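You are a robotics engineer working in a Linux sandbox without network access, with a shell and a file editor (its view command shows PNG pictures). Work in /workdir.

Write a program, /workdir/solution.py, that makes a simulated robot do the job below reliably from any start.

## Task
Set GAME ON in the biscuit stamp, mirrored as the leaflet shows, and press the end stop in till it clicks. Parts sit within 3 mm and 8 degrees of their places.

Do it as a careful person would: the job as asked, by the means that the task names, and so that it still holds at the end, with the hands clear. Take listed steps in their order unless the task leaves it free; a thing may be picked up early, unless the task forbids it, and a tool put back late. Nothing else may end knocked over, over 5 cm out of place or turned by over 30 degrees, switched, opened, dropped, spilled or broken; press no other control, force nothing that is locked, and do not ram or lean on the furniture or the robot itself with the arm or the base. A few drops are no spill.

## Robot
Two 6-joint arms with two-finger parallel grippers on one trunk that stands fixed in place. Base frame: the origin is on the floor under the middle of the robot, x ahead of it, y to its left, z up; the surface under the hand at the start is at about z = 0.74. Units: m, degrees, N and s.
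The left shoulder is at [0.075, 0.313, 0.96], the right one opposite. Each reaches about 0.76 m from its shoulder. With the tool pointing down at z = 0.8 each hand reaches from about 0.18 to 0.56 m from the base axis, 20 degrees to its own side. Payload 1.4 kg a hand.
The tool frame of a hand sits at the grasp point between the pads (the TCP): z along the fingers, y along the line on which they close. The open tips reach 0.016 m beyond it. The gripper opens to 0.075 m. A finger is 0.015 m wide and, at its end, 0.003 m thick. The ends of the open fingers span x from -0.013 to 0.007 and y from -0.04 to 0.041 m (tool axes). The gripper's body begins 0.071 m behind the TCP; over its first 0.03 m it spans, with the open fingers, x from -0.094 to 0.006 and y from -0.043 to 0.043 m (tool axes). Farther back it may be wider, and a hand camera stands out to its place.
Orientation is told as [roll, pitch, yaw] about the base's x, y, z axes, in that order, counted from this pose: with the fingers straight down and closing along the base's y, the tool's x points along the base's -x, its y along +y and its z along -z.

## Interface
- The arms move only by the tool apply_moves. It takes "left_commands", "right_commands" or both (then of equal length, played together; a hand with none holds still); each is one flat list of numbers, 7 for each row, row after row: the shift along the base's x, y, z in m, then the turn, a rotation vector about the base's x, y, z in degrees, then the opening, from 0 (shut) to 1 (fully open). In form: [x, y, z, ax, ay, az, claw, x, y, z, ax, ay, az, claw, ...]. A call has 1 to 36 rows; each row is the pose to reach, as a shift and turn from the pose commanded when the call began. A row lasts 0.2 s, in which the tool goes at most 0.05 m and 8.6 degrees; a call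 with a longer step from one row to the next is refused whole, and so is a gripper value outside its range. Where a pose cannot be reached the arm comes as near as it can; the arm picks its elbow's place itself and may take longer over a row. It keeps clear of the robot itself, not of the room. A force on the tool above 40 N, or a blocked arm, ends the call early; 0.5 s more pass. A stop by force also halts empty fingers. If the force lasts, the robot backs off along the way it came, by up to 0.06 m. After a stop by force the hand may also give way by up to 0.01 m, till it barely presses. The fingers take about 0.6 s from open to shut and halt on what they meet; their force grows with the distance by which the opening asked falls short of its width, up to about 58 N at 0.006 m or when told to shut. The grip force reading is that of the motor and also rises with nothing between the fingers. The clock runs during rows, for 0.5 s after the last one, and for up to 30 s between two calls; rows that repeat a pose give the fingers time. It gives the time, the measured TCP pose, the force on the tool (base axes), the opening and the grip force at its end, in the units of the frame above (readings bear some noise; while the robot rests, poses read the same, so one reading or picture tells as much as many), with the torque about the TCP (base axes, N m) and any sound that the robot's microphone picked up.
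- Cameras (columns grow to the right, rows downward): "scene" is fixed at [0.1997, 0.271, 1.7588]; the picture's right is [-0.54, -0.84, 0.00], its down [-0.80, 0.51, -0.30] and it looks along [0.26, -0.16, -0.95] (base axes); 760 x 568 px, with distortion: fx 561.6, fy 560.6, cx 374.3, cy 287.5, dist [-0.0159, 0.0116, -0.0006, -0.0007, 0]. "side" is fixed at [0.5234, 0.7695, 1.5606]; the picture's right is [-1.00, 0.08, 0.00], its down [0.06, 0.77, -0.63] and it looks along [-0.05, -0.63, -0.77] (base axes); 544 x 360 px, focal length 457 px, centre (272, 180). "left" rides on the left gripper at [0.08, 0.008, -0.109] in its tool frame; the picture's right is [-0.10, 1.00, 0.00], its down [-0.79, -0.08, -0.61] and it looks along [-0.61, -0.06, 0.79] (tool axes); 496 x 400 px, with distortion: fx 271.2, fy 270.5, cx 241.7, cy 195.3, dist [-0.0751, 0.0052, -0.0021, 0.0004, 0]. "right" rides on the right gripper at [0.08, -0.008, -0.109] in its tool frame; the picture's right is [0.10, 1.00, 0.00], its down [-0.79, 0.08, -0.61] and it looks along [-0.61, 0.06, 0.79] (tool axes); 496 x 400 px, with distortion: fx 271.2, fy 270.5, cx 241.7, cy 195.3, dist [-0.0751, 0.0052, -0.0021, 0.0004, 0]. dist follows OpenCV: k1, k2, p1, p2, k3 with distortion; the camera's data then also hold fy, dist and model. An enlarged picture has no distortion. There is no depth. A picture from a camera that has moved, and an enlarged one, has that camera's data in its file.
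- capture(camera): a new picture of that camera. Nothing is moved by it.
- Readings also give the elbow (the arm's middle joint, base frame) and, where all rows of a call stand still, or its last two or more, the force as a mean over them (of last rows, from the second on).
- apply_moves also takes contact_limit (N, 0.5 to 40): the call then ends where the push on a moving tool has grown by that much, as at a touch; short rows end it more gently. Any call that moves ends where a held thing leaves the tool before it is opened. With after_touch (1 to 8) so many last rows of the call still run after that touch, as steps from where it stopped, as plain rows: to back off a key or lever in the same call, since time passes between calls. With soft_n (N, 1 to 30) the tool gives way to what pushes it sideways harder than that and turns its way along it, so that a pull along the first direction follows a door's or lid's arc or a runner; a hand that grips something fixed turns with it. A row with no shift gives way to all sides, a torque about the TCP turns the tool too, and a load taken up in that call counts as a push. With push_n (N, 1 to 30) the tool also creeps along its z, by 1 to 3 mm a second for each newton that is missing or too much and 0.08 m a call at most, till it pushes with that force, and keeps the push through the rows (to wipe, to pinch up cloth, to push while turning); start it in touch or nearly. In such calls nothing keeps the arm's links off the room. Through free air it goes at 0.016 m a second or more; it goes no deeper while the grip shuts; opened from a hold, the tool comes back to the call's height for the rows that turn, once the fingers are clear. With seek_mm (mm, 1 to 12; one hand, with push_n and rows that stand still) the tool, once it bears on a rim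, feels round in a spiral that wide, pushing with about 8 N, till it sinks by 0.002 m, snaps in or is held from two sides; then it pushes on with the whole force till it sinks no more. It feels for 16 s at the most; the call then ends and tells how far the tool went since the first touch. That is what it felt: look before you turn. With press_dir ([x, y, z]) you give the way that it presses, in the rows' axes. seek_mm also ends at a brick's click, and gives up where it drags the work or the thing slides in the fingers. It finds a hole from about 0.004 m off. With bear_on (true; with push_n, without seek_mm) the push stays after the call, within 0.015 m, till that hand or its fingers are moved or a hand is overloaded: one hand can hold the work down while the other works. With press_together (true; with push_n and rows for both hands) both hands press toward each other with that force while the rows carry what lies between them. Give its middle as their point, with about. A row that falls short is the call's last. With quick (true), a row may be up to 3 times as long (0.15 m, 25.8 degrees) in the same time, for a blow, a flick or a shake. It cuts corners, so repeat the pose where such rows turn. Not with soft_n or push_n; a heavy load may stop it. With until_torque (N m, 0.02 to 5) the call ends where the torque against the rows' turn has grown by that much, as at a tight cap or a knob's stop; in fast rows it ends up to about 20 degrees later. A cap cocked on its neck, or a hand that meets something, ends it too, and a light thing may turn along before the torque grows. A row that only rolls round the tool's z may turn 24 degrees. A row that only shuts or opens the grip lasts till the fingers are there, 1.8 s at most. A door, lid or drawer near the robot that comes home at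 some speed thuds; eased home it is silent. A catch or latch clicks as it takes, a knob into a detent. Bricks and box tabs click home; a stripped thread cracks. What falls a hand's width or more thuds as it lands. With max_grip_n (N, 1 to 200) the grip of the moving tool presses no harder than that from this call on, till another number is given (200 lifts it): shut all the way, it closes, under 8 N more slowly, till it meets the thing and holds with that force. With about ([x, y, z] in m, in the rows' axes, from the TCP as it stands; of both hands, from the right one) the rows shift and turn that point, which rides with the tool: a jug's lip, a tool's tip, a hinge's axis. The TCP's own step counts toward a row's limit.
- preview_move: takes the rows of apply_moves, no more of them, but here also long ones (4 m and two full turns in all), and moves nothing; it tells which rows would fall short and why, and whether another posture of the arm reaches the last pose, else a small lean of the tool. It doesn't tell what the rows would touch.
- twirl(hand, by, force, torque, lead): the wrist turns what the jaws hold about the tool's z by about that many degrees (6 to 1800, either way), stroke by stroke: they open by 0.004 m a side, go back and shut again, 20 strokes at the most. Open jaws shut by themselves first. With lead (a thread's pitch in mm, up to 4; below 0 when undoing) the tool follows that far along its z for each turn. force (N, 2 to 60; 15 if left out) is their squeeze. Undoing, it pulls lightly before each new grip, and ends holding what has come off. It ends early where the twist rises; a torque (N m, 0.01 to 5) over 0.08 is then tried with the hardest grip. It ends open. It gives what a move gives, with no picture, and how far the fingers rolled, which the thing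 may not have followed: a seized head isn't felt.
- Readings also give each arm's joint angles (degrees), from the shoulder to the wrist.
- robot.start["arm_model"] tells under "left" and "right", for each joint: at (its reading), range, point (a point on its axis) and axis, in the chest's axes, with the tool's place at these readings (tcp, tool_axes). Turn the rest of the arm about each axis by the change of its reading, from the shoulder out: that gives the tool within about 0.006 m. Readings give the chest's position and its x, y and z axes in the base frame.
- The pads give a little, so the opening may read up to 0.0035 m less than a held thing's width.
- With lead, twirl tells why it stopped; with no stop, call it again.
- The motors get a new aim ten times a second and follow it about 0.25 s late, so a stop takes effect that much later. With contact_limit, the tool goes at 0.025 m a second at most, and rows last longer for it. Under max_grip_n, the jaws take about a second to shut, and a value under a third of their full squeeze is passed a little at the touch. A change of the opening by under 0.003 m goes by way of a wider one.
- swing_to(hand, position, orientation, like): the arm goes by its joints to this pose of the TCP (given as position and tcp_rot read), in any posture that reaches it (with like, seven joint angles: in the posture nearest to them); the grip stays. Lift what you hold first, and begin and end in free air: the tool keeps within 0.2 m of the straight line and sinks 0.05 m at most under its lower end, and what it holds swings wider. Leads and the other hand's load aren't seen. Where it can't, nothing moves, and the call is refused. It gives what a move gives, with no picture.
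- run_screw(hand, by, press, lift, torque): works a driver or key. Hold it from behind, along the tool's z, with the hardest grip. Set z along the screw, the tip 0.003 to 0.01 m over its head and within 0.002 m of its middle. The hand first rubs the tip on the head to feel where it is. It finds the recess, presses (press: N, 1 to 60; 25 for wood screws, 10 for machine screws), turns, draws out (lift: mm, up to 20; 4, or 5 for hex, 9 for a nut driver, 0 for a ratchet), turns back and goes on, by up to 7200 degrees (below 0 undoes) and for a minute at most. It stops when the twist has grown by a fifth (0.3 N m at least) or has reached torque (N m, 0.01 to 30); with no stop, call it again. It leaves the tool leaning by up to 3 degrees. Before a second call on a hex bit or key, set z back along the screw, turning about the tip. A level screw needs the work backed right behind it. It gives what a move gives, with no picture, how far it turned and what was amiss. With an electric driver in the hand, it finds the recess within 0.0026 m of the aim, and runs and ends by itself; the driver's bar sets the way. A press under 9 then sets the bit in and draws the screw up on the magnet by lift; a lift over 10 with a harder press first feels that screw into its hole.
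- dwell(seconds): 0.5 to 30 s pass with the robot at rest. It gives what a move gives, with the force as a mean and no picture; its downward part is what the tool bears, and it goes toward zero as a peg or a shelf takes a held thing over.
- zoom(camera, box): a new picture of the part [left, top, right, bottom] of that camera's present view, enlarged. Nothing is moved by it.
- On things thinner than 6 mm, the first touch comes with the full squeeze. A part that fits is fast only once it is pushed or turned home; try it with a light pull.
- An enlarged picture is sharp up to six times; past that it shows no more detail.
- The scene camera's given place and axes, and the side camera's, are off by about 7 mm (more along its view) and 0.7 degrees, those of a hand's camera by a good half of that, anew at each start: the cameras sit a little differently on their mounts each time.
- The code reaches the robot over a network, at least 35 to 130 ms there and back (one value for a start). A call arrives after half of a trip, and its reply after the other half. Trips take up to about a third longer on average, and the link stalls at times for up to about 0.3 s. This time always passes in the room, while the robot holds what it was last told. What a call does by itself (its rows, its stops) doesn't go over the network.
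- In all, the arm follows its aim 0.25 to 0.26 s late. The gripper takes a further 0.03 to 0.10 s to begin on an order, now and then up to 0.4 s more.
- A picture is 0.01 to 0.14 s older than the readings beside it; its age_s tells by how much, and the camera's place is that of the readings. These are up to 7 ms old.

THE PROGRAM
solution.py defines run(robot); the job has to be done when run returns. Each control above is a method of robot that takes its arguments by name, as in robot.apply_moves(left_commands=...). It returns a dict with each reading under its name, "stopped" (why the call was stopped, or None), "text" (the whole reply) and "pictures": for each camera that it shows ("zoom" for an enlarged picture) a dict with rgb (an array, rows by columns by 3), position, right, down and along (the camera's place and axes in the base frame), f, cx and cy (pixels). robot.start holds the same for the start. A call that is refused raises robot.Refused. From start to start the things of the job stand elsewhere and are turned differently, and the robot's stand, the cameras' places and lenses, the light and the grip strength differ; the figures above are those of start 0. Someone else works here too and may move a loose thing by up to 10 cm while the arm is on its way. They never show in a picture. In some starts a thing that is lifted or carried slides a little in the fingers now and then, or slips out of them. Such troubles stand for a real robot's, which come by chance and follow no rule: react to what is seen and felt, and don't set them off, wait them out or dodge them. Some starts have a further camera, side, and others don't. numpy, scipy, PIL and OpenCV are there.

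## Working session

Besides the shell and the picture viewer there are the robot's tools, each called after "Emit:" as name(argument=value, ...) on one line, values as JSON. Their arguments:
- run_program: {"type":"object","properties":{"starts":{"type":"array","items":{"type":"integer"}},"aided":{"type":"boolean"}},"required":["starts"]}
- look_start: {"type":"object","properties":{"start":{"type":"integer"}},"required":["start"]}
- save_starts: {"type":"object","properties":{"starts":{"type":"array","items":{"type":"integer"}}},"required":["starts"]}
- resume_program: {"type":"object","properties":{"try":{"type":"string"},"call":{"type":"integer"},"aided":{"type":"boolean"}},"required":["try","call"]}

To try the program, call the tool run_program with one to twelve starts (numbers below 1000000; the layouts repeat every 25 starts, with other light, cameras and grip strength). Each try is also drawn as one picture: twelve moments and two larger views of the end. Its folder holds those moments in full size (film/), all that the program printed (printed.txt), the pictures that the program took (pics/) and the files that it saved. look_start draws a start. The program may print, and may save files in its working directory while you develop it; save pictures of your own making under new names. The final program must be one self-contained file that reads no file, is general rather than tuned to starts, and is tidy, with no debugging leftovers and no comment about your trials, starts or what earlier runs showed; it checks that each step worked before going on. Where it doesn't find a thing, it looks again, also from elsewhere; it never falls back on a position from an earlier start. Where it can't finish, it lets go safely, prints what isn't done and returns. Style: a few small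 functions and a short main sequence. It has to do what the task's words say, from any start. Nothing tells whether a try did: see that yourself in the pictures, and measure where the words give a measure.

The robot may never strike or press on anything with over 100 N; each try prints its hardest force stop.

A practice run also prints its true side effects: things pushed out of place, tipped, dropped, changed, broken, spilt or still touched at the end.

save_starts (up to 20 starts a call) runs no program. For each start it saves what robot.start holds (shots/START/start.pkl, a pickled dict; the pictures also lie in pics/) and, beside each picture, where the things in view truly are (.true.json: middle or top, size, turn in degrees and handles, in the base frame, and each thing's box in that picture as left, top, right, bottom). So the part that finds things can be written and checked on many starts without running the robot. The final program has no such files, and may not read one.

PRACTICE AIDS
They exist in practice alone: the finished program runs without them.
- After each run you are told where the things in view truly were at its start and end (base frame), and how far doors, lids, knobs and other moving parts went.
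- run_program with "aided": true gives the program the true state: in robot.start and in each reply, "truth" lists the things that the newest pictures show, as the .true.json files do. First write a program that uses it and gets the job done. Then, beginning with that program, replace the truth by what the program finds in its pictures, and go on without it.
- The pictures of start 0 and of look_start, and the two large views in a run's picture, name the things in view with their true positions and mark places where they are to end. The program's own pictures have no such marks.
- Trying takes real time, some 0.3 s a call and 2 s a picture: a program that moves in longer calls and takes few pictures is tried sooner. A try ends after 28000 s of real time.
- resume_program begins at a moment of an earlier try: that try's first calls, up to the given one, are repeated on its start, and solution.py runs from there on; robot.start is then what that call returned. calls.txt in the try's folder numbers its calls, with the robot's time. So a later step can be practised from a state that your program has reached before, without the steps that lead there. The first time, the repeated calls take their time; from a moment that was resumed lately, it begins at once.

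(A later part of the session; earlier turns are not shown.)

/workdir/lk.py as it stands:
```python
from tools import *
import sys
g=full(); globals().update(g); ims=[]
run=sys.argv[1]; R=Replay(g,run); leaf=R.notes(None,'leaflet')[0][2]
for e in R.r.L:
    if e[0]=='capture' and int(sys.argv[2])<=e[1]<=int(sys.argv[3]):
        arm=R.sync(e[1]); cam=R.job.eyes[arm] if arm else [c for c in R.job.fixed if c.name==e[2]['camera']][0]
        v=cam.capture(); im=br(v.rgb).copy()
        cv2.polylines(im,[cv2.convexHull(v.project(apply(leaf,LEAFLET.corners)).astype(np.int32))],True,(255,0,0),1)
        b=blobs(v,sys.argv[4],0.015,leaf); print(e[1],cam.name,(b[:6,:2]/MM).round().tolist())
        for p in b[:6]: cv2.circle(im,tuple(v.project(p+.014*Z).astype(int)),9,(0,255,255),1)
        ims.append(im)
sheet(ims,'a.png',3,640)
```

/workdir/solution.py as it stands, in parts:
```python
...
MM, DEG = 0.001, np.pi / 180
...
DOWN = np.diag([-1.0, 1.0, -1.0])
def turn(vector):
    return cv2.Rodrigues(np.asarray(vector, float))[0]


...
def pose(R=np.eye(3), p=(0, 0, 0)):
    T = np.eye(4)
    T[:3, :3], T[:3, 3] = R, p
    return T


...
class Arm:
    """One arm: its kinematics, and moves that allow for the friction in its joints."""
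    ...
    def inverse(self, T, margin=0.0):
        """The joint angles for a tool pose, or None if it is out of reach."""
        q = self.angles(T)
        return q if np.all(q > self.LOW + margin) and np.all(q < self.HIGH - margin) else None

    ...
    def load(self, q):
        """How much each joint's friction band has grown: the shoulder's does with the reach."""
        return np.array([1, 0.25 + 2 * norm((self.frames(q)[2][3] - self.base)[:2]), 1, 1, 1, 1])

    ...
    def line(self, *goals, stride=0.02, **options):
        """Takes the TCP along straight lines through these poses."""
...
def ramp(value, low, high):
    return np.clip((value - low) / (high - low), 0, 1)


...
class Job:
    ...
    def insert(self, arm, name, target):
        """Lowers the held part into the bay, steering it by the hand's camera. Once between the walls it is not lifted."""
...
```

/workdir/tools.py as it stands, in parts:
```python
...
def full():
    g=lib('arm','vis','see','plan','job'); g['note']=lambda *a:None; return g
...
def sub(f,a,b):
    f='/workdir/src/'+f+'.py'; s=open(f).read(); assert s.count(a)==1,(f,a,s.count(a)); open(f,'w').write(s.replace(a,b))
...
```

Emit:
run_program(starts=[1012,1112,1137,1162], aided=true)

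```text
start 1012: the program ran to its end; ended at 610 s after 184 calls; force stops 0; side effects: none; picture: runs/023_start1012/film.png
truly, at the start (base frame, m): biscuit stamp middle [0.345, 0.009, 0.756], turned -77.0 degrees; purple letter tile middle [0.602, 0.074, 0.75], turned -17.0 degrees; blue letter tile middle [0.454, -0.044, 0.75], turned 82.0 degrees; blank tile middle [0.523, 0.123, 0.749], turned -147.0 degrees; green letter tile middle [0.493, -0.155, 0.754], turned 164.0 degrees; pink letter tile middle [0.509, 0.023, 0.75], turned -126.0 degrees; orange letter tile middle [0.556, -0.053, 0.75], turned -93.0 degrees; red letter tile middle [0.48, 0.076, 0.75], turned -70.0 degrees; end stop middle [0.738, -0.218, 0.749], turned -88.0 degrees; brown letter tile middle [0.474, -0.27, 0.754], turned -94.0 degrees; cream tile tray middle [0.507, -0.217, 0.745], turned -86.0 degrees; teal letter tile middle [0.511, 0.286, 0.754], turned -89.0 degrees; grey tile tray middle [0.511, 0.286, 0.745], turned -89.0 degrees; folded blue t-shirt middle [0.492, 0.771, 0.771], turned -89.0 degrees
truly, at the end (base frame, m): biscuit stamp middle [0.345, 0.009, 0.756], turned -77.0 degrees; purple letter tile middle [0.602, 0.074, 0.75], turned -17.0 degrees; blue letter tile middle [0.454, -0.044, 0.75], turned 82.0 degrees; blank tile middle [0.523, 0.123, 0.749], turned -147.0 degrees; green letter tile middle [0.493, -0.155, 0.754], turned 164.0 degrees; pink letter tile middle [0.509, 0.023, 0.75], turned -126.0 degrees; orange letter tile middle [0.556, -0.053, 0.75], turned -93.0 degrees; red letter tile middle [0.48, 0.076, 0.75], turned -70.0 degrees; end stop middle [0.361, -0.06, 0.767], turned -77.0 degrees; brown letter tile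 middle [0.474, -0.27, 0.754], turned -94.0 degrees; teal letter tile middle [0.511, 0.286, 0.754], turned -89.0 degrees; grey tile tray middle [0.511, 0.286, 0.745], turned -89.0 degrees; cream tile tray middle [0.507, -0.217, 0.745], turned -86.0 degrees
stop: it or the bay is out of reach
stop: it or the bay is out of reach
stop: it or the bay is out of reach
stop: something may have been moved
True

start 1112: the program ran to its end; ended at 1276 s after 389 calls; force stops 0; side effects: none; picture: runs/023_start1112/film.png
truly, at the start (base frame, m): biscuit stamp middle [0.345, 0.009, 0.756], turned -77.0 degrees; purple letter tile middle [0.602, 0.074, 0.75], turned -17.0 degrees; blue letter tile middle [0.454, -0.044, 0.75], turned 82.0 degrees; blank tile middle [0.523, 0.123, 0.749], turned -147.0 degrees; green letter tile middle [0.493, -0.155, 0.754], turned 164.0 degrees; pink letter tile middle [0.509, 0.023, 0.75], turned -126.0 degrees; orange letter tile middle [0.556, -0.053, 0.75], turned -93.0 degrees; red letter tile middle [0.48, 0.076, 0.75], turned -70.0 degrees; end stop middle [0.738, -0.218, 0.749], turned -88.0 degrees; brown letter tile middle [0.474, -0.27, 0.754], turned -94.0 degrees; cream tile tray middle [0.507, -0.217, 0.745], turned -86.0 degrees; teal letter tile middle [0.511, 0.286, 0.754], turned -89.0 degrees; grey tile tray middle [0.511, 0.286, 0.745], turned -89.0 degrees; stamp leaflet middle [0.736, 0.022, 0.873], turned -91.0 degrees
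truly, at the end (base frame, m): biscuit stamp middle [0.345, 0.009, 0.756], turned -77.0 degrees; purple letter tile middle [0.602, 0.074, 0.75], turned -17.0 degrees; blue letter tile middle [0.454, -0.044, 0.75], turned 82.0 degrees; blank tile middle [0.523, 0.123, 0.749], turned -147.0 degrees; green letter tile middle [0.493, -0.155, 0.754], turned 164.0 degrees; pink letter tile middle [0.509, 0.023, 0.75], turned -126.0 degrees; orange letter tile middle [0.556, -0.053, 0.75], turned -93.0 degrees; red letter tile middle [0.48, 0.076, 0.75], turned -70.0 degrees; end stop middle [0.738, -0.218, 0.749], turned -88.0 degrees; brown letter tile middle [0.474, -0.27, 0.754], turned -94.0 degrees; teal letter tile middle [0.511, 0.286, 0.754], turned -89.0 degrees; grey tile tray middle [0.511, 0.286, 0.745], turned -89.0 degrees; cream tile tray middle [0.507, -0.217, 0.745], turned -86.0 degrees
stop: it or the stamp was not found
stop: it or the stamp was not found
stop: it or the stamp was not found
stop: it or the stamp was not found
stop: it or the stamp was not found
stop: it or the stamp was not found
stop: it or the stamp was not found
stop: it or the stamp was not found
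stop: it or the stamp was not found
stop: it or the stamp was not found
stop: it or the stamp was not found
stop: it or the stamp was not found
stop: it or the stamp was not found
stop: it or the stamp was not found
stop: it or the stamp was not found
stop: it or the stamp was not found
False

start 1137: the program ran to its end; ended at 660 s after 182 calls; force stops 0; side effects: none; picture: runs/023_start1137/film.png
truly, at the start (base frame, m): biscuit stamp middle [0.345, 0.009, 0.756], turned -77.0 degrees; purple letter tile middle [0.602, 0.074, 0.75], turned -17.0 degrees; blue letter tile middle [0.454, -0.044, 0.75], turned 82.0 degrees; blank tile middle [0.523, 0.123, 0.749], turned -147.0 degrees; green letter tile middle [0.493, -0.155, 0.754], turned 164.0 degrees; pink letter tile middle [0.509, 0.023, 0.75], turned -126.0 degrees; orange letter tile middle [0.556, -0.053, 0.75], turned -93.0 degrees; red letter tile middle [0.48, 0.076, 0.75], turned -70.0 degrees; end stop middle [0.738, -0.218, 0.749], turned -88.0 degrees; brown letter tile middle [0.474, -0.27, 0.754], turned -94.0 degrees; cream tile tray middle [0.507, -0.217, 0.745], turned -86.0 degrees; teal letter tile middle [0.511, 0.286, 0.754], turned -89.0 degrees; grey tile tray middle [0.511, 0.286, 0.745], turned -89.0 degrees; folded blue t-shirt middle [0.492, 0.771, 0.771], turned -89.0 degrees
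truly, at the end (base frame, m): biscuit stamp middle [0.345, 0.009, 0.756], turned -77.0 degrees; purple letter tile middle [0.602, 0.074, 0.75], turned -17.0 degrees; blue letter tile middle [0.454, -0.044, 0.75], turned 82.0 degrees; blank tile middle [0.523, 0.123, 0.749], turned -147.0 degrees; green letter tile middle [0.493, -0.155, 0.754], turned 164.0 degrees; pink letter tile middle [0.509, 0.023, 0.75], turned -126.0 degrees; orange letter tile middle [0.556, -0.053, 0.75], turned -93.0 degrees; red letter tile middle [0.48, 0.076, 0.75], turned -70.0 degrees; end stop middle [0.361, -0.06, 0.767], turned 101.0 degrees; brown letter tile middle [0.474, -0.27, 0.754], turned -94.0 degrees; teal letter tile middle [0.511, 0.286, 0.754], turned -89.0 degrees; grey tile tray middle [0.511, 0.286, 0.745], turned -89.0 degrees; cream tile tray middle [0.507, -0.217, 0.745], turned -86.0 degrees
stop: it or the bay is out of reach
stop: it or the bay is out of reach
stop: it or the bay is out of reach
stop: something may have been moved
True

start 1162: the program ran to its end; ended at 302 s after 128 calls; force stops 0; side effects: none; picture: runs/023_start1162/film.png
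truly, at the start (base frame, m): biscuit stamp middle [0.345, 0.009, 0.756], turned -77.0 degrees; purple letter tile middle [0.602, 0.074, 0.75], turned -17.0 degrees; blue letter tile middle [0.454, -0.044, 0.75], turned 82.0 degrees; blank tile middle [0.523, 0.123, 0.749], turned -147.0 degrees; green letter tile middle [0.493, -0.155, 0.754], turned 164.0 degrees; pink letter tile middle [0.509, 0.023, 0.75], turned -126.0 degrees; orange letter tile middle [0.556, -0.053, 0.75], turned -93.0 degrees; red letter tile middle [0.48, 0.076, 0.75], turned -70.0 degrees; end stop middle [0.738, -0.218, 0.749], turned -88.0 degrees; brown letter tile middle [0.474, -0.27, 0.754], turned -94.0 degrees; cream tile tray middle [0.507, -0.217, 0.745], turned -86.0 degrees; teal letter tile middle [0.511, 0.286, 0.754], turned -89.0 degrees; grey tile tray middle [0.511, 0.286, 0.745], turned -89.0 degrees; folded blue t-shirt middle [0.492, 0.771, 0.771], turned -89.0 degrees
truly, at the end (base frame, m): biscuit stamp middle [0.376, 0.071, 0.756], turned -72.0 degrees; purple letter tile middle [0.602, 0.074, 0.75], turned -17.0 degrees; blue letter tile middle [0.454, -0.044, 0.75], turned 82.0 degrees; blank tile middle [0.523, 0.123, 0.749], turned -147.0 degrees; green letter tile middle [0.496, -0.155, 0.754], turned 164.0 degrees; pink letter tile middle [0.509, 0.023, 0.75], turned -126.0 degrees; orange letter tile middle [0.556, -0.053, 0.75], turned -93.0 degrees; red letter tile middle [0.48, 0.076, 0.75], turned -70.0 degrees; end stop middle [0.398, 0.003, 0.767], turned 108.0 degrees; brown letter tile middle [0.478, -0.269, 0.754], turned -94.0 degrees; teal letter tile middle [0.511, 0.286, 0.754], turned -89.0 degrees; grey tile tray middle [0.511,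 0.286, 0.745], turned -89.0 degrees; cream tile tray middle [0.51, -0.217, 0.745], turned -86.0 degrees
stop: the stamp is not where it was seen
stop: something may have been moved
True
```

```bash
cd /workdir; for s in 1012 1137 1162; do echo == $s; python3 lg.py 023_start$s leaflet tile fallen survey plan SETBACK | cut -c1-150 | grep -v "tile scene\|fallen scene" | uniq | head -22; done; echo; python3 lg.py 023_start1112 0 45 leaflet tile fallen survey plan SETBACK; python3 lk.py 023_start1112 16 33 stop
```

```text
== 1012
9 leaflet <629.0 19.5 740.0|0.0 -0.0 -1.5>
27 tile right stop 0.57 <749.7 -201.7 731.6|-0.0 -0.1 80.8>
27 fallen right stop 1.07 <747.3 -200.9 757.7|124.2 -4.0 -96.3>
28 survey stop <344.4 6.8 740.0|-0.2 -0.4 -76.9> <747.3 -200.9 757.7|124.2 -4.0 -96.3> [18]
28 SETBACK stop it or the bay is out of reach
46 tile right stop 1.25 <731.0 -195.4 740.6|-2.3 0.0 92.5>
46 fallen right stop 1.07 <748.8 -199.8 755.2|123.1 -3.9 -95.2>
47 survey stop <344.4 6.8 740.0|-0.2 -0.3 -76.9> <731.0 -195.4 740.6|-2.3 0.0 92.5> [18]
47 SETBACK stop it or the bay is out of reach
54 tile left stop 0.40 <722.0 -200.8 740.6|-2.3 0.0 96.5>
54 fallen left stop 0.25 <722.3 -196.8 752.0|0.0 90.0 0.0>
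57 tile left stop 0.40 <731.6 -198.4 740.6|-2.3 0.0 100.5>
57 fallen left stop -0.06 <732.3 -196.2 758.0|180.0 0.0 180.0>
60 tile left stop 0.40 <729.8 -185.2 740.6|-2.3 0.0 92.5>
60 fallen left stop 0.25 <722.0 -196.3 752.0|0.0 90.0 0.0>
63 tile left stop 0.40 <735.8 -205.0 740.6|-2.3 0.0 96.5>
63 fallen left stop 0.25 <722.0 -196.8 752.0|0.0 90.0 0.0>
67 tile right stop 0.40 <719.6 -203.2 740.6|-2.3 0.0 88.5>
67 fallen right stop 0.25 <722.3 -195.0 752.0|0.0 90.0 0.0>
70 tile right stop 1.44 <732.4 -197.5 741.2|-3.1 2.2 86.8>
70 fallen right stop 1.04 <749.8 -201.0 754.6|123.1 -3.5 -95.5>
71 survey stop <344.4 6.8 740.0|-0.2 -0.3 -76.9> <732.4 -197.5 741.2|-3.1 2.2 86.8> [18]
== 1137
9 leaflet <635.0 20.0 740.0|0.0 -0.0 0.0>
27 tile right stop 1.28 <735.0 -196.8 740.7|-3.0 0.0 93.0>
27 fallen right stop 1.02 <736.2 -199.0 761.0|172.4 -0.6 94.1>
28 survey stop <350.5 12.7 740.0|0.0 -0.6 -77.1> <735.0 -196.8 740.7|-3.0 0.0 93.0> [19]
28 SETBACK stop it or the bay is out of reach
35 tile left stop 0.40 <723.0 -206.4 740.7|-3.0 0.0 93.0>
35 fallen left stop -0.13 <736.6 -198.6 758.0|180.0 0.0 180.0>
38 tile left stop 0.40 <738.0 -208.2 740.7|-3.0 0.0 101.0>
38 fallen left stop 0.19 <736.6 -197.9 758.0|180.0 0.0 180.0>
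41 tile left stop 0.40 <730.2 -198.6 740.7|-3.0 0.0 93.0>
41 fallen left stop 0.22 <736.2 -198.0 758.0|180.0 0.0 180.0>
44 tile left stop 0.40 <723.0 -208.8 740.7|-3.0 0.0 85.0>
44 fallen left stop 0.25 <726.3 -198.7 752.0|0.0 90.0 0.0>
48 tile right stop 0.40 <723.0 -208.8 740.7|-3.0 0.0 85.0>
48 fallen right stop 0.25 <726.6 -196.3 752.0|0.0 90.0 0.0>
51 tile right stop 1.52 <735.7 -198.6 741.5|-4.4 2.0 87.3>
51 fallen right stop 0.99 <746.3 -200.6 755.3|121.0 -3.9 -96.8>
52 survey stop <350.5 12.8 740.0|-0.1 -0.6 -77.1> <735.7 -198.6 741.5|-4.4 2.0 87.3> [19]
52 SETBACK stop it or the bay is out of reach
59 tile left stop 0.40 <736.2 -201.5 742.4|-4.4 2.0 87.3>
59 fallen left stop 0.25 <738.8 -202.2 758.0|180.0 0.0 180.0>
62 tile left stop 0.40 <730.3 -190.7 741.5|-4.4 2.0 95.3>
== 1162
9 leaflet <653.0 19.7 740.0|0.0 -0.0 -1.0>
31 tile right stop 1.02 <735.1 -211.5 740.2|0.5 -0.5 94.9>
31 fallen right stop 0.82 <737.5 -209.2 760.8|-176.8 6.1 -72.4>
32 survey stop <344.6 15.2 740.0|-0.2 -0.1 -77.0> <735.1 -211.5 740.2|0.5 -0.5 94.9> [17]
32 plan stop 21.97 right <0.0 7.8 31.4|180.0 55.0 90.0> 0.00 <290.0 -20.0 740.0|0.0 -0.0 180.0> False
62 survey stop <355.5 7.5 740.0|0.3 -0.5 -77.5> <301.3 -35.9 739.6|0.2 0.1 177.9> [17]
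62 plan stop 0.02 right <-1.2 0.0 27.5|180.0 -0.0 -0.0> 0.00 <370.8 -61.9 761.1|0.3 -0.5 -77.5> True
77 SETBACK stop the stamp is not where it was seen
81 survey stop <387.6 69.8 740.0|0.2 -0.5 -72.7> <0.0 0.0 0.0|0.0 -0.0 0.0> [18]
81 plan stop 1.43 right <0.1 0.2 27.6|-180.0 0.1 0.1> 0.00 <408.7 1.9 761.1|0.2 -0.5 -72.7> True
100 survey stop <387.6 69.8 740.0|0.2 -0.4 -72.7> <408.6 2.2 759.6|0.4 -0.3 -72.5> [17]
103 SETBACK stop something may have been moved
108 survey stop <387.6 69.8 740.0|0.2 -0.4 -72.7> <408.6 2.2 759.6|0.4 -0.3 -72.6> [17]
   120 l t=287 rows=12 cmd=[-14.9 13.7 -38.6] p=[398.7 -10.6 791.3] F=[-0.3 0.2 5.7] gap=0.0  snap
128 survey stop <387.6 69.8 740.0|0.2 -0.4 -72.7> <408.2 2.2 759.5|0.4 -0.5 -73.0> [17]

9 leaflet <634.0 13.7 740.0|0.0 -0.0 -1.0>
29 tile right stop 0.40 <722.0 -214.0 740.0|0.0 -0.0 0.0>
29 fallen right stop 0.25 <722.0 -205.3 756.0|119.0 -0.0 0.0>
32 SETBACK stop it or the stamp was not found
17 left []
19 left []
21 left []
24 right []
26 right []
28 right [[722.0, -214.0]]
31 right []
33 scene [[722.0, -226.0]]
```

View /workdir/pics/a.png

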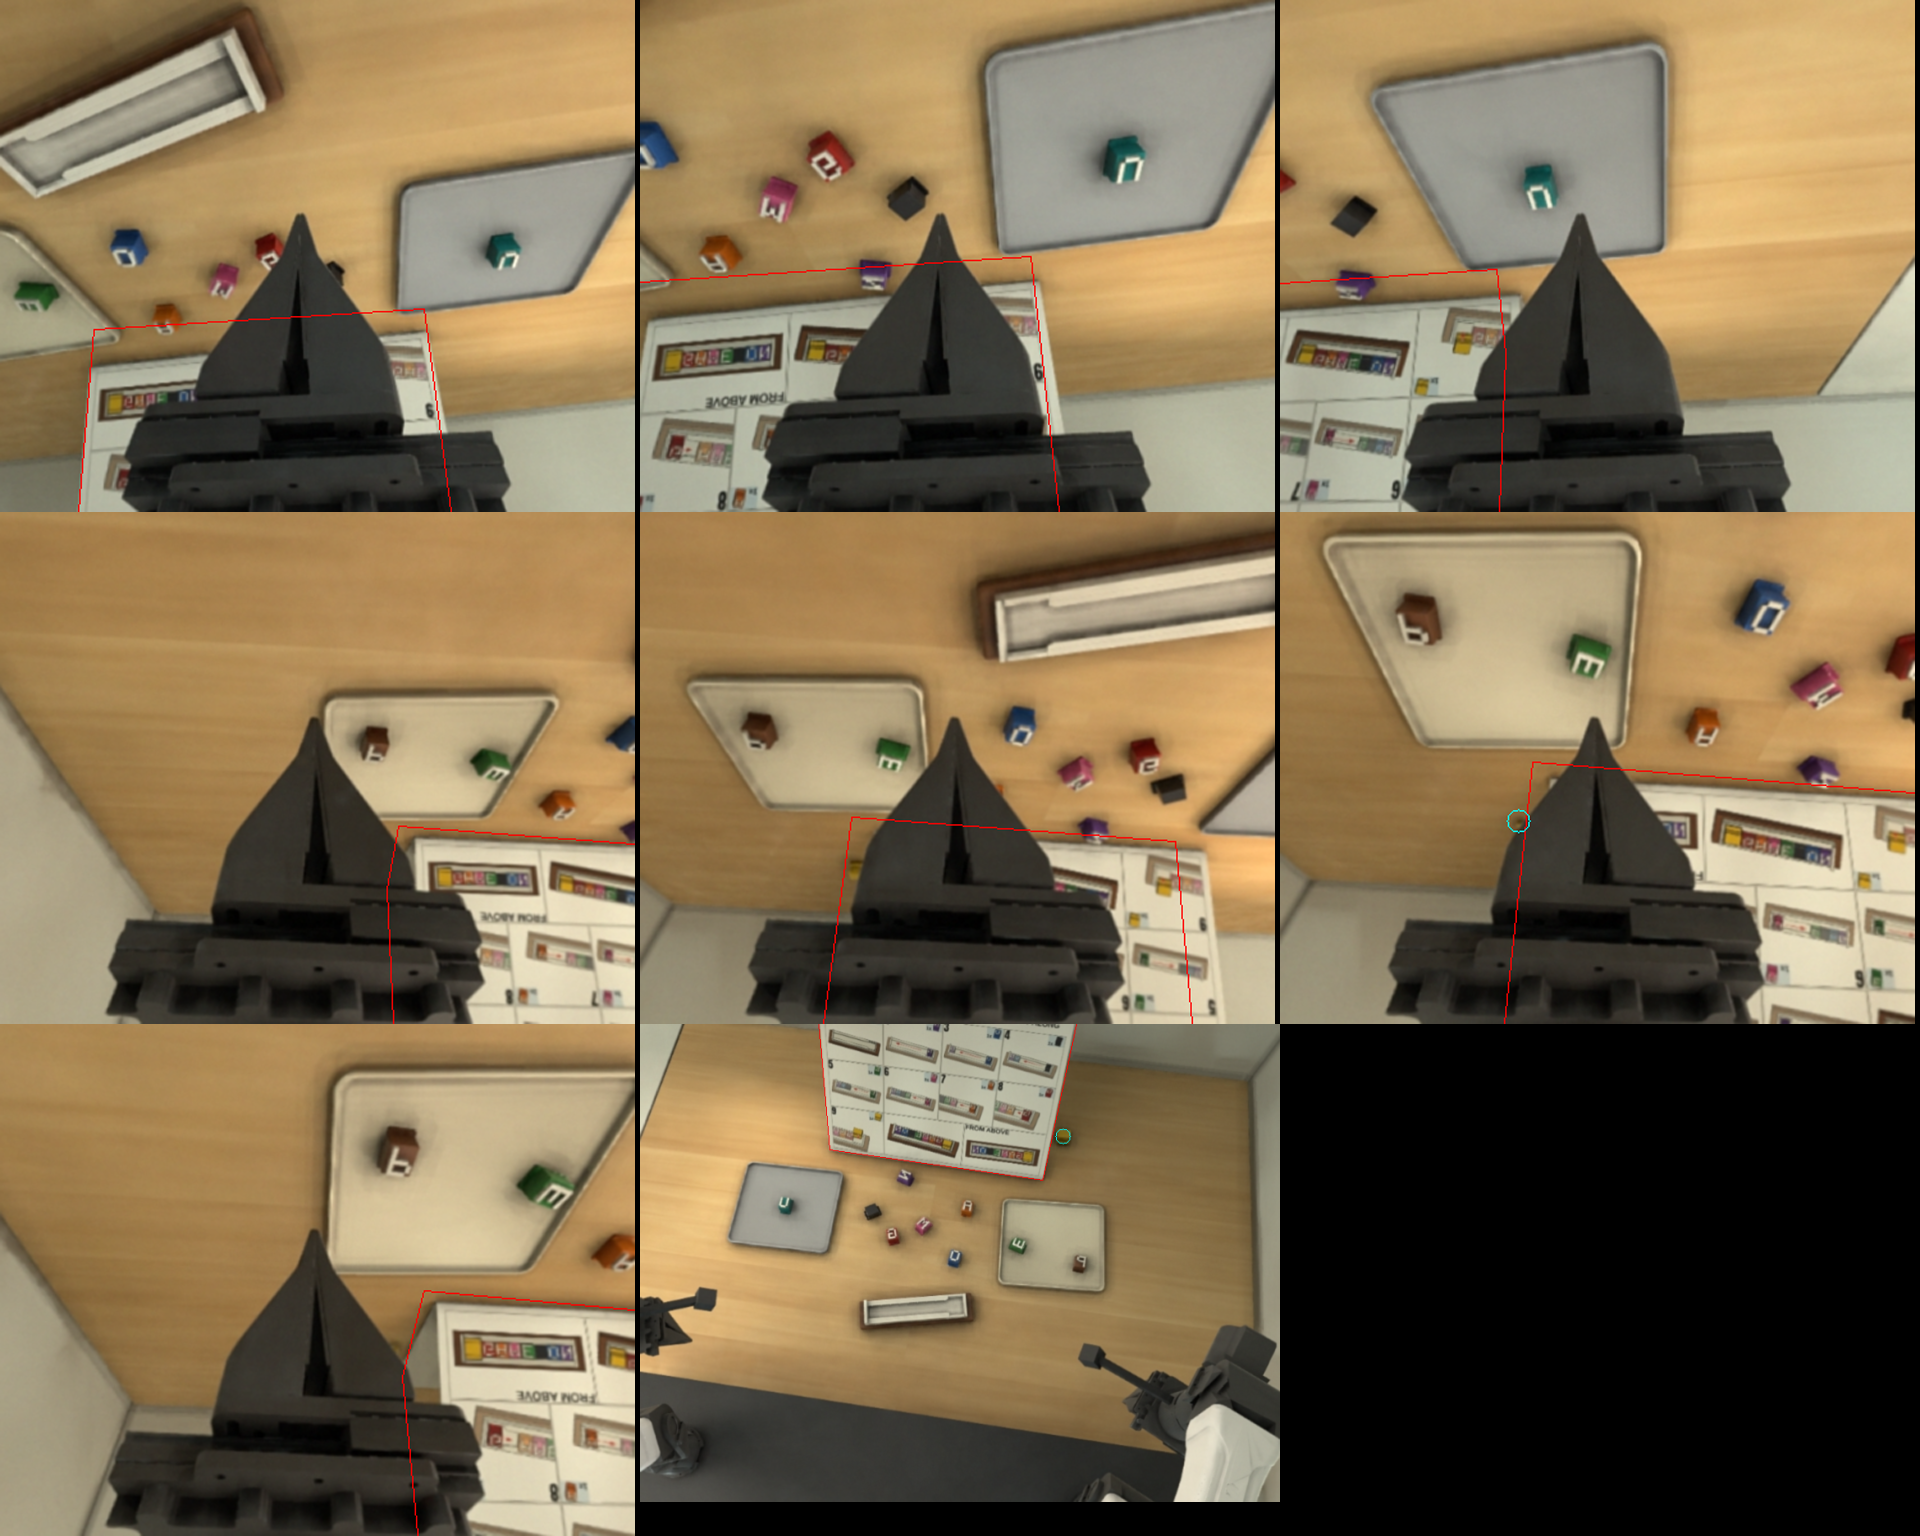

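```bash
cd /workdir && python3 - <<'E'
from tools import sub
sub('job','''            for x, y in ((0.36, 0.33), (0.36, 0.1), (0.46, 0.15), (0.46, 0.33)):
                arm.line(pose(turn(-10 * DEG * Y) @ DOWN, (x, y * arm.side, 0.88)), stride=0.03, opening=0)''',
'''            for x, y, tilt in ((0.36, 0.35, 5), (0.36, 0.1, 5), (0.52, 0.12, 35), (0.54, 0.3, 35)):
                arm.line(pose(turn(-tilt * DEG * Y) @ DOWN, (x, y * arm.side, 0.89)), stride=0.03, opening=0)''')
sub('plan','ahead > 0.02 or','ahead > 0.035 or')
sub('plan','12 * ramp(ahead, -0.03, 0.02)','16 * ramp(ahead, -0.03, 0.035)')
E
python3 - <<'E'
import sys; sys.path.insert(0,'/workdir')
from tools import *
g=full(); globals().update(g)
class R: pass
r=R(); r.start=pickle.load(open('/workdir/shots/12/start.pkl','rb'))
for h in('left','right'):
    arm=Arm(r,h)
    for x, y, tilt in ((0.36, 0.35, 5), (0.36, 0.1, 5), (0.52, 0.12, 35), (0.54, 0.3, 35)):
        print(arm.inverse(pose(turn(-tilt * DEG * Y) @ DOWN, (x, y * arm.side, 0.89)))/DEG)
E
cat src/{arm,vis,see,plan,job,exp_stop,dev}.py > solution.py
```

```text
[  8.64  14.94  17.76 -37.64  -0.75  -8.6 ]
[-31.28  26.     2.46 -32.73   2.59  31.18]
[-24.2   31.38  -1.12 -62.82  13.6   20.21]
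[  0.    27.03   5.97 -68.    -0.     0.  ]
[ -8.64  14.94  17.76 -37.64   0.75   8.6 ]
[ 31.28  26.     2.46 -32.73  -2.59 -31.18]
[ 24.2   31.38  -1.12 -62.82 -13.6  -20.21]
[  0.    27.03   5.97 -68.    -0.     0.  ]
```

Emit:
run_program(starts=[1012,1112,1137,1018,1004,1022], aided=true)

```text
start 1012: the program ran to its end; ended at 810 s after 269 calls; force stops 0; side effects: none; picture: runs/024_start1012/film.png
truly, at the start (base frame, m): biscuit stamp middle [0.345, 0.009, 0.756], turned -77.0 degrees; purple letter tile middle [0.602, 0.074, 0.75], turned -17.0 degrees; blue letter tile middle [0.454, -0.044, 0.75], turned 82.0 degrees; blank tile middle [0.523, 0.123, 0.749], turned -147.0 degrees; green letter tile middle [0.493, -0.155, 0.754], turned 164.0 degrees; pink letter tile middle [0.509, 0.023, 0.75], turned -126.0 degrees; orange letter tile middle [0.556, -0.053, 0.75], turned -93.0 degrees; red letter tile middle [0.48, 0.076, 0.75], turned -70.0 degrees; end stop middle [0.738, -0.218, 0.749], turned -88.0 degrees; brown letter tile middle [0.474, -0.27, 0.754], turned -94.0 degrees; cream tile tray middle [0.507, -0.217, 0.745], turned -86.0 degrees; teal letter tile middle [0.511, 0.286, 0.754], turned -89.0 degrees; grey tile tray middle [0.511, 0.286, 0.745], turned -89.0 degrees; folded blue t-shirt middle [0.492, 0.771, 0.771], turned -89.0 degrees
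truly, at the end (base frame, m): biscuit stamp middle [0.345, 0.009, 0.756], turned -77.0 degrees; purple letter tile middle [0.602, 0.074, 0.75], turned -17.0 degrees; blue letter tile middle [0.454, -0.044, 0.75], turned 82.0 degrees; blank tile middle [0.523, 0.123, 0.749], turned -147.0 degrees; green letter tile middle [0.493, -0.155, 0.754], turned 164.0 degrees; pink letter tile middle [0.509, 0.023, 0.75], turned -126.0 degrees; orange letter tile middle [0.556, -0.053, 0.75], turned -93.0 degrees; red letter tile middle [0.48, 0.076, 0.75], turned -70.0 degrees; end stop middle [0.361, -0.06, 0.767], turned 101.0 degrees; brown letter tile middle [0.474, -0.27, 0.754], turned -94.0 degrees; teal letter tile middle [0.511, 0.286, 0.754], turned -89.0 degrees; grey tile tray middle [0.511, 0.286, 0.745], turned -89.0 degrees; cream tile tray middle [0.507, -0.217, 0.745], turned -86.0 degrees
stop: it or the bay is out of reach
stop: the fingers did not get round it
stop: it or the bay is out of reach
stop: it or the bay is out of reach
stop: it or the bay is out of reach
True

start 1112: the program ran to its end; ended at 641 s after 206 calls; force stops 0; side effects: none; picture: runs/024_start1112/film.png
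truly, at the start (base frame, m): biscuit stamp middle [0.345, 0.009, 0.756], turned -77.0 degrees; purple letter tile middle [0.602, 0.074, 0.75], turned -17.0 degrees; blue letter tile middle [0.454, -0.044, 0.75], turned 82.0 degrees; blank tile middle [0.523, 0.123, 0.749], turned -147.0 degrees; green letter tile middle [0.493, -0.155, 0.754], turned 164.0 degrees; pink letter tile middle [0.509, 0.023, 0.75], turned -126.0 degrees; orange letter tile middle [0.556, -0.053, 0.75], turned -93.0 degrees; red letter tile middle [0.48, 0.076, 0.75], turned -70.0 degrees; end stop middle [0.738, -0.218, 0.749], turned -88.0 degrees; brown letter tile middle [0.474, -0.27, 0.754], turned -94.0 degrees; cream tile tray middle [0.507, -0.217, 0.745], turned -86.0 degrees; teal letter tile middle [0.511, 0.286, 0.754], turned -89.0 degrees; grey tile tray middle [0.511, 0.286, 0.745], turned -89.0 degrees; stamp leaflet middle [0.736, 0.022, 0.873], turned -91.0 degrees
truly, at the end (base frame, m): biscuit stamp middle [0.345, 0.009, 0.756], turned -77.0 degrees; purple letter tile middle [0.602, 0.074, 0.75], turned -17.0 degrees; blue letter tile middle [0.454, -0.044, 0.75], turned 82.0 degrees; blank tile middle [0.523, 0.123, 0.749], turned -147.0 degrees; green letter tile middle [0.493, -0.155, 0.754], turned 164.0 degrees; pink letter tile middle [0.509, 0.023, 0.75], turned -126.0 degrees; orange letter tile middle [0.556, -0.053, 0.75], turned -93.0 degrees; red letter tile middle [0.48, 0.076, 0.75], turned -70.0 degrees; end stop middle [0.361, -0.06, 0.767], turned -79.0 degrees; brown letter tile middle [0.474, -0.27, 0.754], turned -94.0 degrees; teal letter tile middle [0.511, 0.286, 0.754], turned -89.0 degrees; grey tile tray middle [0.511, 0.286,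 0.745], turned -89.0 degrees; cream tile tray middle [0.507, -0.217, 0.745], turned -86.0 degrees
stop: it or the bay is out of reach
stop: it or the bay is out of reach
stop: it or the bay is out of reach
True

start 1137: the program ran to its end; ended at 1192 s after 293 calls; force stops 0; side effects: none; picture: runs/024_start1137/film.png
truly, at the start (base frame, m): biscuit stamp middle [0.345, 0.009, 0.756], turned -77.0 degrees; purple letter tile middle [0.602, 0.074, 0.75], turned -17.0 degrees; blue letter tile middle [0.454, -0.044, 0.75], turned 82.0 degrees; blank tile middle [0.523, 0.123, 0.749], turned -147.0 degrees; green letter tile middle [0.493, -0.155, 0.754], turned 164.0 degrees; pink letter tile middle [0.509, 0.023, 0.75], turned -126.0 degrees; orange letter tile middle [0.556, -0.053, 0.75], turned -93.0 degrees; red letter tile middle [0.48, 0.076, 0.75], turned -70.0 degrees; end stop middle [0.738, -0.218, 0.749], turned -88.0 degrees; brown letter tile middle [0.474, -0.27, 0.754], turned -94.0 degrees; cream tile tray middle [0.507, -0.217, 0.745], turned -86.0 degrees; teal letter tile middle [0.511, 0.286, 0.754], turned -89.0 degrees; grey tile tray middle [0.511, 0.286, 0.745], turned -89.0 degrees; folded blue t-shirt middle [0.492, 0.771, 0.771], turned -89.0 degrees
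truly, at the end (base frame, m): biscuit stamp middle [0.345, 0.009, 0.756], turned -77.0 degrees; purple letter tile middle [0.602, 0.074, 0.75], turned -17.0 degrees; blue letter tile middle [0.454, -0.044, 0.75], turned 82.0 degrees; blank tile middle [0.523, 0.123, 0.749], turned -147.0 degrees; green letter tile middle [0.493, -0.155, 0.754], turned 164.0 degrees; pink letter tile middle [0.509, 0.023, 0.75], turned -126.0 degrees; orange letter tile middle [0.556, -0.053, 0.75], turned -93.0 degrees; red letter tile middle [0.48, 0.076, 0.75], turned -70.0 degrees; end stop middle [0.361, -0.06, 0.767], turned -77.0 degrees; brown letter tile middle [0.474, -0.27, 0.754], turned -94.0 degrees; teal letter tile middle [0.511, 0.286, 0.754], turned -89.0 degrees; grey tile tray middle [0.511, 0.286, 0.745], turned -89.0 degrees; cream tile tray middle [0.507, -0.217, 0.745], turned -86.0 degrees
stop: it or the bay is out of reach
stop: it or the bay is out of reach
stop: it or the bay is out of reach
stop: it is not where it was seen
stop: a pose is out of reach
stop: it was not gripped squarely
stop: something may have been moved
True

start 1018: the program ran to its end; ended at 177 s after 83 calls; force stops 0; side effects: none; picture: runs/024_start1018/film.png
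truly, at the start (base frame, m): biscuit stamp middle [0.49, -0.085, 0.756], turned -90.0 degrees; purple letter tile middle [0.58, -0.094, 0.75], turned 140.0 degrees; blue letter tile middle [0.425, -0.171, 0.75], turned 63.0 degrees; blank tile middle [0.391, -0.055, 0.749], turned -98.0 degrees; green letter tile middle [0.36, -0.188, 0.75], turned -9.0 degrees; pink letter tile middle [0.421, -0.006, 0.75], turned -52.0 degrees; orange letter tile middle [0.391, -0.3, 0.75], turned 138.0 degrees; red letter tile middle [0.618, 0.19, 0.75], turned -41.0 degrees; end stop middle [0.52, -0.453, 0.749], turned 15.0 degrees; brown letter tile middle [0.469, -0.37, 0.754], turned -98.0 degrees; cream tile tray middle [0.505, -0.32, 0.745], turned -90.0 degrees; teal letter tile middle [0.51, 0.152, 0.754], turned -88.0 degrees; grey tile tray middle [0.51, 0.152, 0.745], turned -88.0 degrees; folded blue t-shirt middle [0.492, 0.671, 0.771], turned -89.0 degrees; folded navy t-shirt middle [0.495, 0.675, 0.75], turned -91.0 degrees
truly, at the end (base frame, m): biscuit stamp middle [0.49, -0.085, 0.756], turned -90.0 degrees; purple letter tile middle [0.58, -0.094, 0.75], turned 140.0 degrees; blue letter tile middle [0.425, -0.171, 0.75], turned 63.0 degrees; blank tile middle [0.391, -0.055, 0.749], turned -98.0 degrees; green letter tile middle [0.36, -0.188, 0.75], turned -9.0 degrees; pink letter tile middle [0.421, -0.006, 0.75], turned -52.0 degrees; orange letter tile middle [0.391, -0.3, 0.75], turned 138.0 degrees; red letter tile middle [0.618, 0.19, 0.75], turned -41.0 degrees; end stop middle [0.49, -0.156, 0.767], turned 89.0 degrees; brown letter tile middle [0.469, -0.37, 0.754], turned -98.0 degrees; cream tile tray middle [0.505, -0.32, 0.745],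 turned -90.0 degrees; teal letter tile middle [0.51, 0.152, 0.754], turned -88.0 degrees; grey tile tray middle [0.51, 0.152, 0.745], turned -88.0 degrees
True

start 1004: the program ran to its end; ended at 186 s after 82 calls; force stops 0; side effects: none; picture: runs/024_start1004/film.png
truly, at the start (base frame, m): biscuit stamp middle [0.46, -0.051, 0.756], turned -93.0 degrees; purple letter tile middle [0.543, -0.128, 0.75], turned -87.0 degrees; blue letter tile middle [0.377, -0.109, 0.75], turned 97.0 degrees; blank tile middle [0.456, 0.24, 0.753], turned -30.0 degrees; green letter tile middle [0.593, -0.107, 0.75], turned -106.0 degrees; pink letter tile middle [0.45, 0.084, 0.75], turned 173.0 degrees; orange letter tile middle [0.369, 0.005, 0.75], turned 9.0 degrees; red letter tile middle [0.371, 0.196, 0.75], turned 52.0 degrees; end stop middle [0.463, -0.248, 0.753], turned -64.0 degrees; brown letter tile middle [0.469, -0.32, 0.754], turned -98.0 degrees; cream tile tray middle [0.505, -0.27, 0.745], turned -90.0 degrees; teal letter tile middle [0.511, 0.212, 0.754], turned -91.0 degrees; grey tile tray middle [0.511, 0.212, 0.745], turned -91.0 degrees
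truly, at the end (base frame, m): biscuit stamp middle [0.46, -0.051, 0.756], turned -93.0 degrees; purple letter tile middle [0.543, -0.128, 0.75], turned -87.0 degrees; blue letter tile middle [0.377, -0.109, 0.75], turned 97.0 degrees; blank tile middle [0.456, 0.24, 0.753], turned -30.0 degrees; green letter tile middle [0.593, -0.107, 0.75], turned -106.0 degrees; pink letter tile middle [0.45, 0.084, 0.75], turned 173.0 degrees; orange letter tile middle [0.369, 0.005, 0.75], turned 9.0 degrees; red letter tile middle [0.371, 0.196, 0.75], turned 52.0 degrees; end stop middle [0.456, -0.122, 0.767], turned 86.0 degrees; brown letter tile middle [0.469, -0.32, 0.754], turned -98.0 degrees; cream tile tray middle [0.505, -0.27, 0.745], turned -90.0 degrees; teal letter tile middle [0.511, 0.212, 0.754], turned -91.0 degrees; grey tile tray middle [0.511, 0.212, 0.745], turned -91.0 degrees
True

start 1022: the program ran to its end; ended at 232 s after 107 calls; force stops 0; side effects: none; picture: runs/024_start1022/film.png
truly, at the start (base frame, m): biscuit stamp middle [0.431, -0.01, 0.756], turned 9.0 degrees; purple letter tile middle [0.445, 0.091, 0.75], turned 36.0 degrees; blue letter tile middle [0.459, 0.166, 0.75], turned -59.0 degrees; blank tile middle [0.625, 0.131, 0.749], turned 76.0 degrees; green letter tile middle [0.502, 0.11, 0.75], turned -99.0 degrees; pink letter tile middle [0.576, 0.181, 0.75], turned -95.0 degrees; orange letter tile middle [0.623, 0.07, 0.75], turned 100.0 degrees; red letter tile middle [0.562, 0.067, 0.75], turned 6.0 degrees; end stop middle [0.595, -0.201, 0.753], turned 115.0 degrees; brown letter tile middle [0.519, -0.22, 0.754], turned -98.0 degrees; cream tile tray middle [0.555, -0.17, 0.745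], turned -90.0 degrees; teal letter tile middle [0.57, 0.312, 0.754], turned -91.0 degrees; grey tile tray middle [0.57, 0.312, 0.745], turned -91.0 degrees
truly, at the end (base frame, m): biscuit stamp middle [0.43, -0.011, 0.756], turned 9.0 degrees; purple letter tile middle [0.445, 0.091, 0.75], turned 36.0 degrees; blue letter tile middle [0.459, 0.166, 0.75], turned -59.0 degrees; blank tile middle [0.625, 0.131, 0.749], turned 76.0 degrees; green letter tile middle [0.502, 0.11, 0.75], turned -99.0 degrees; pink letter tile middle [0.576, 0.181, 0.75], turned -95.0 degrees; orange letter tile middle [0.623, 0.07, 0.75], turned 100.0 degrees; red letter tile middle [0.562, 0.067, 0.75], turned 6.0 degrees; end stop middle [0.5, 0.0, 0.767], turned 8.0 degrees; brown letter tile middle [0.519, -0.22, 0.754], turned -98.0 degrees; teal letter tile middle [0.57, 0.312, 0.754], turned -91.0 degrees; grey tile tray middle [0.57, 0.312, 0.745], turned -91.0 degrees; cream tile tray middle [0.555, -0.17, 0.745], turned -90.0 degrees
True
```

```bash
cd /workdir && cat build.sh && wc -l src/*.py && ls
```

```text
#!/bin/bash
cd /workdir
if [ "$1" = final ]; then cat src/{arm,vis,see,plan,job}.py | grep -v '# dbg$' > solution.py; else cat src/{arm,vis,see,plan,job,dev}.py > solution.py; fi
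python3 -c "import ast;ast.parse(open('solution.py').read())" && wc -l solution.py
  266 src/arm.py
   35 src/dev.py
   21 src/exp_stop.py
    7 src/hook_press.py
  433 src/job.py
   30 src/kin.py
  138 src/plan.py
  235 src/see.py
  323 src/vis.py
 1488 total
b1.py
b2.py
b3.py
b4.py
b5.py
b6.py
build.sh
c1.py
c2.py
cast.py
f1.py
f2.py
f3.py
fing.pkl
fing_fit.pkl
fr.npy
hb.py
hb2.py
ins.py
k1.py
keep.pkl
l1.py
l2.py
l3.py
l4.py
lg.py
lk.py
m1.py
m2.py
m3.py
m4.py
m5.py
m6.py
m7.py
mv.py
o1.txt
o2.txt
obs1.pkl
p1.py
pics
pr.py
runs
sh.py
shots
sl.py
solution.py
solution_dev_backup.py
src
src_017
src_old
st.py
start0
t1.py
t2.py
t3.py
t4.py
t5.py
t6.py
tools.py
v1.py
v2.py
v3.py
v4.py
v5.py
v6.py
w1.py
w2.py
w3.py
```

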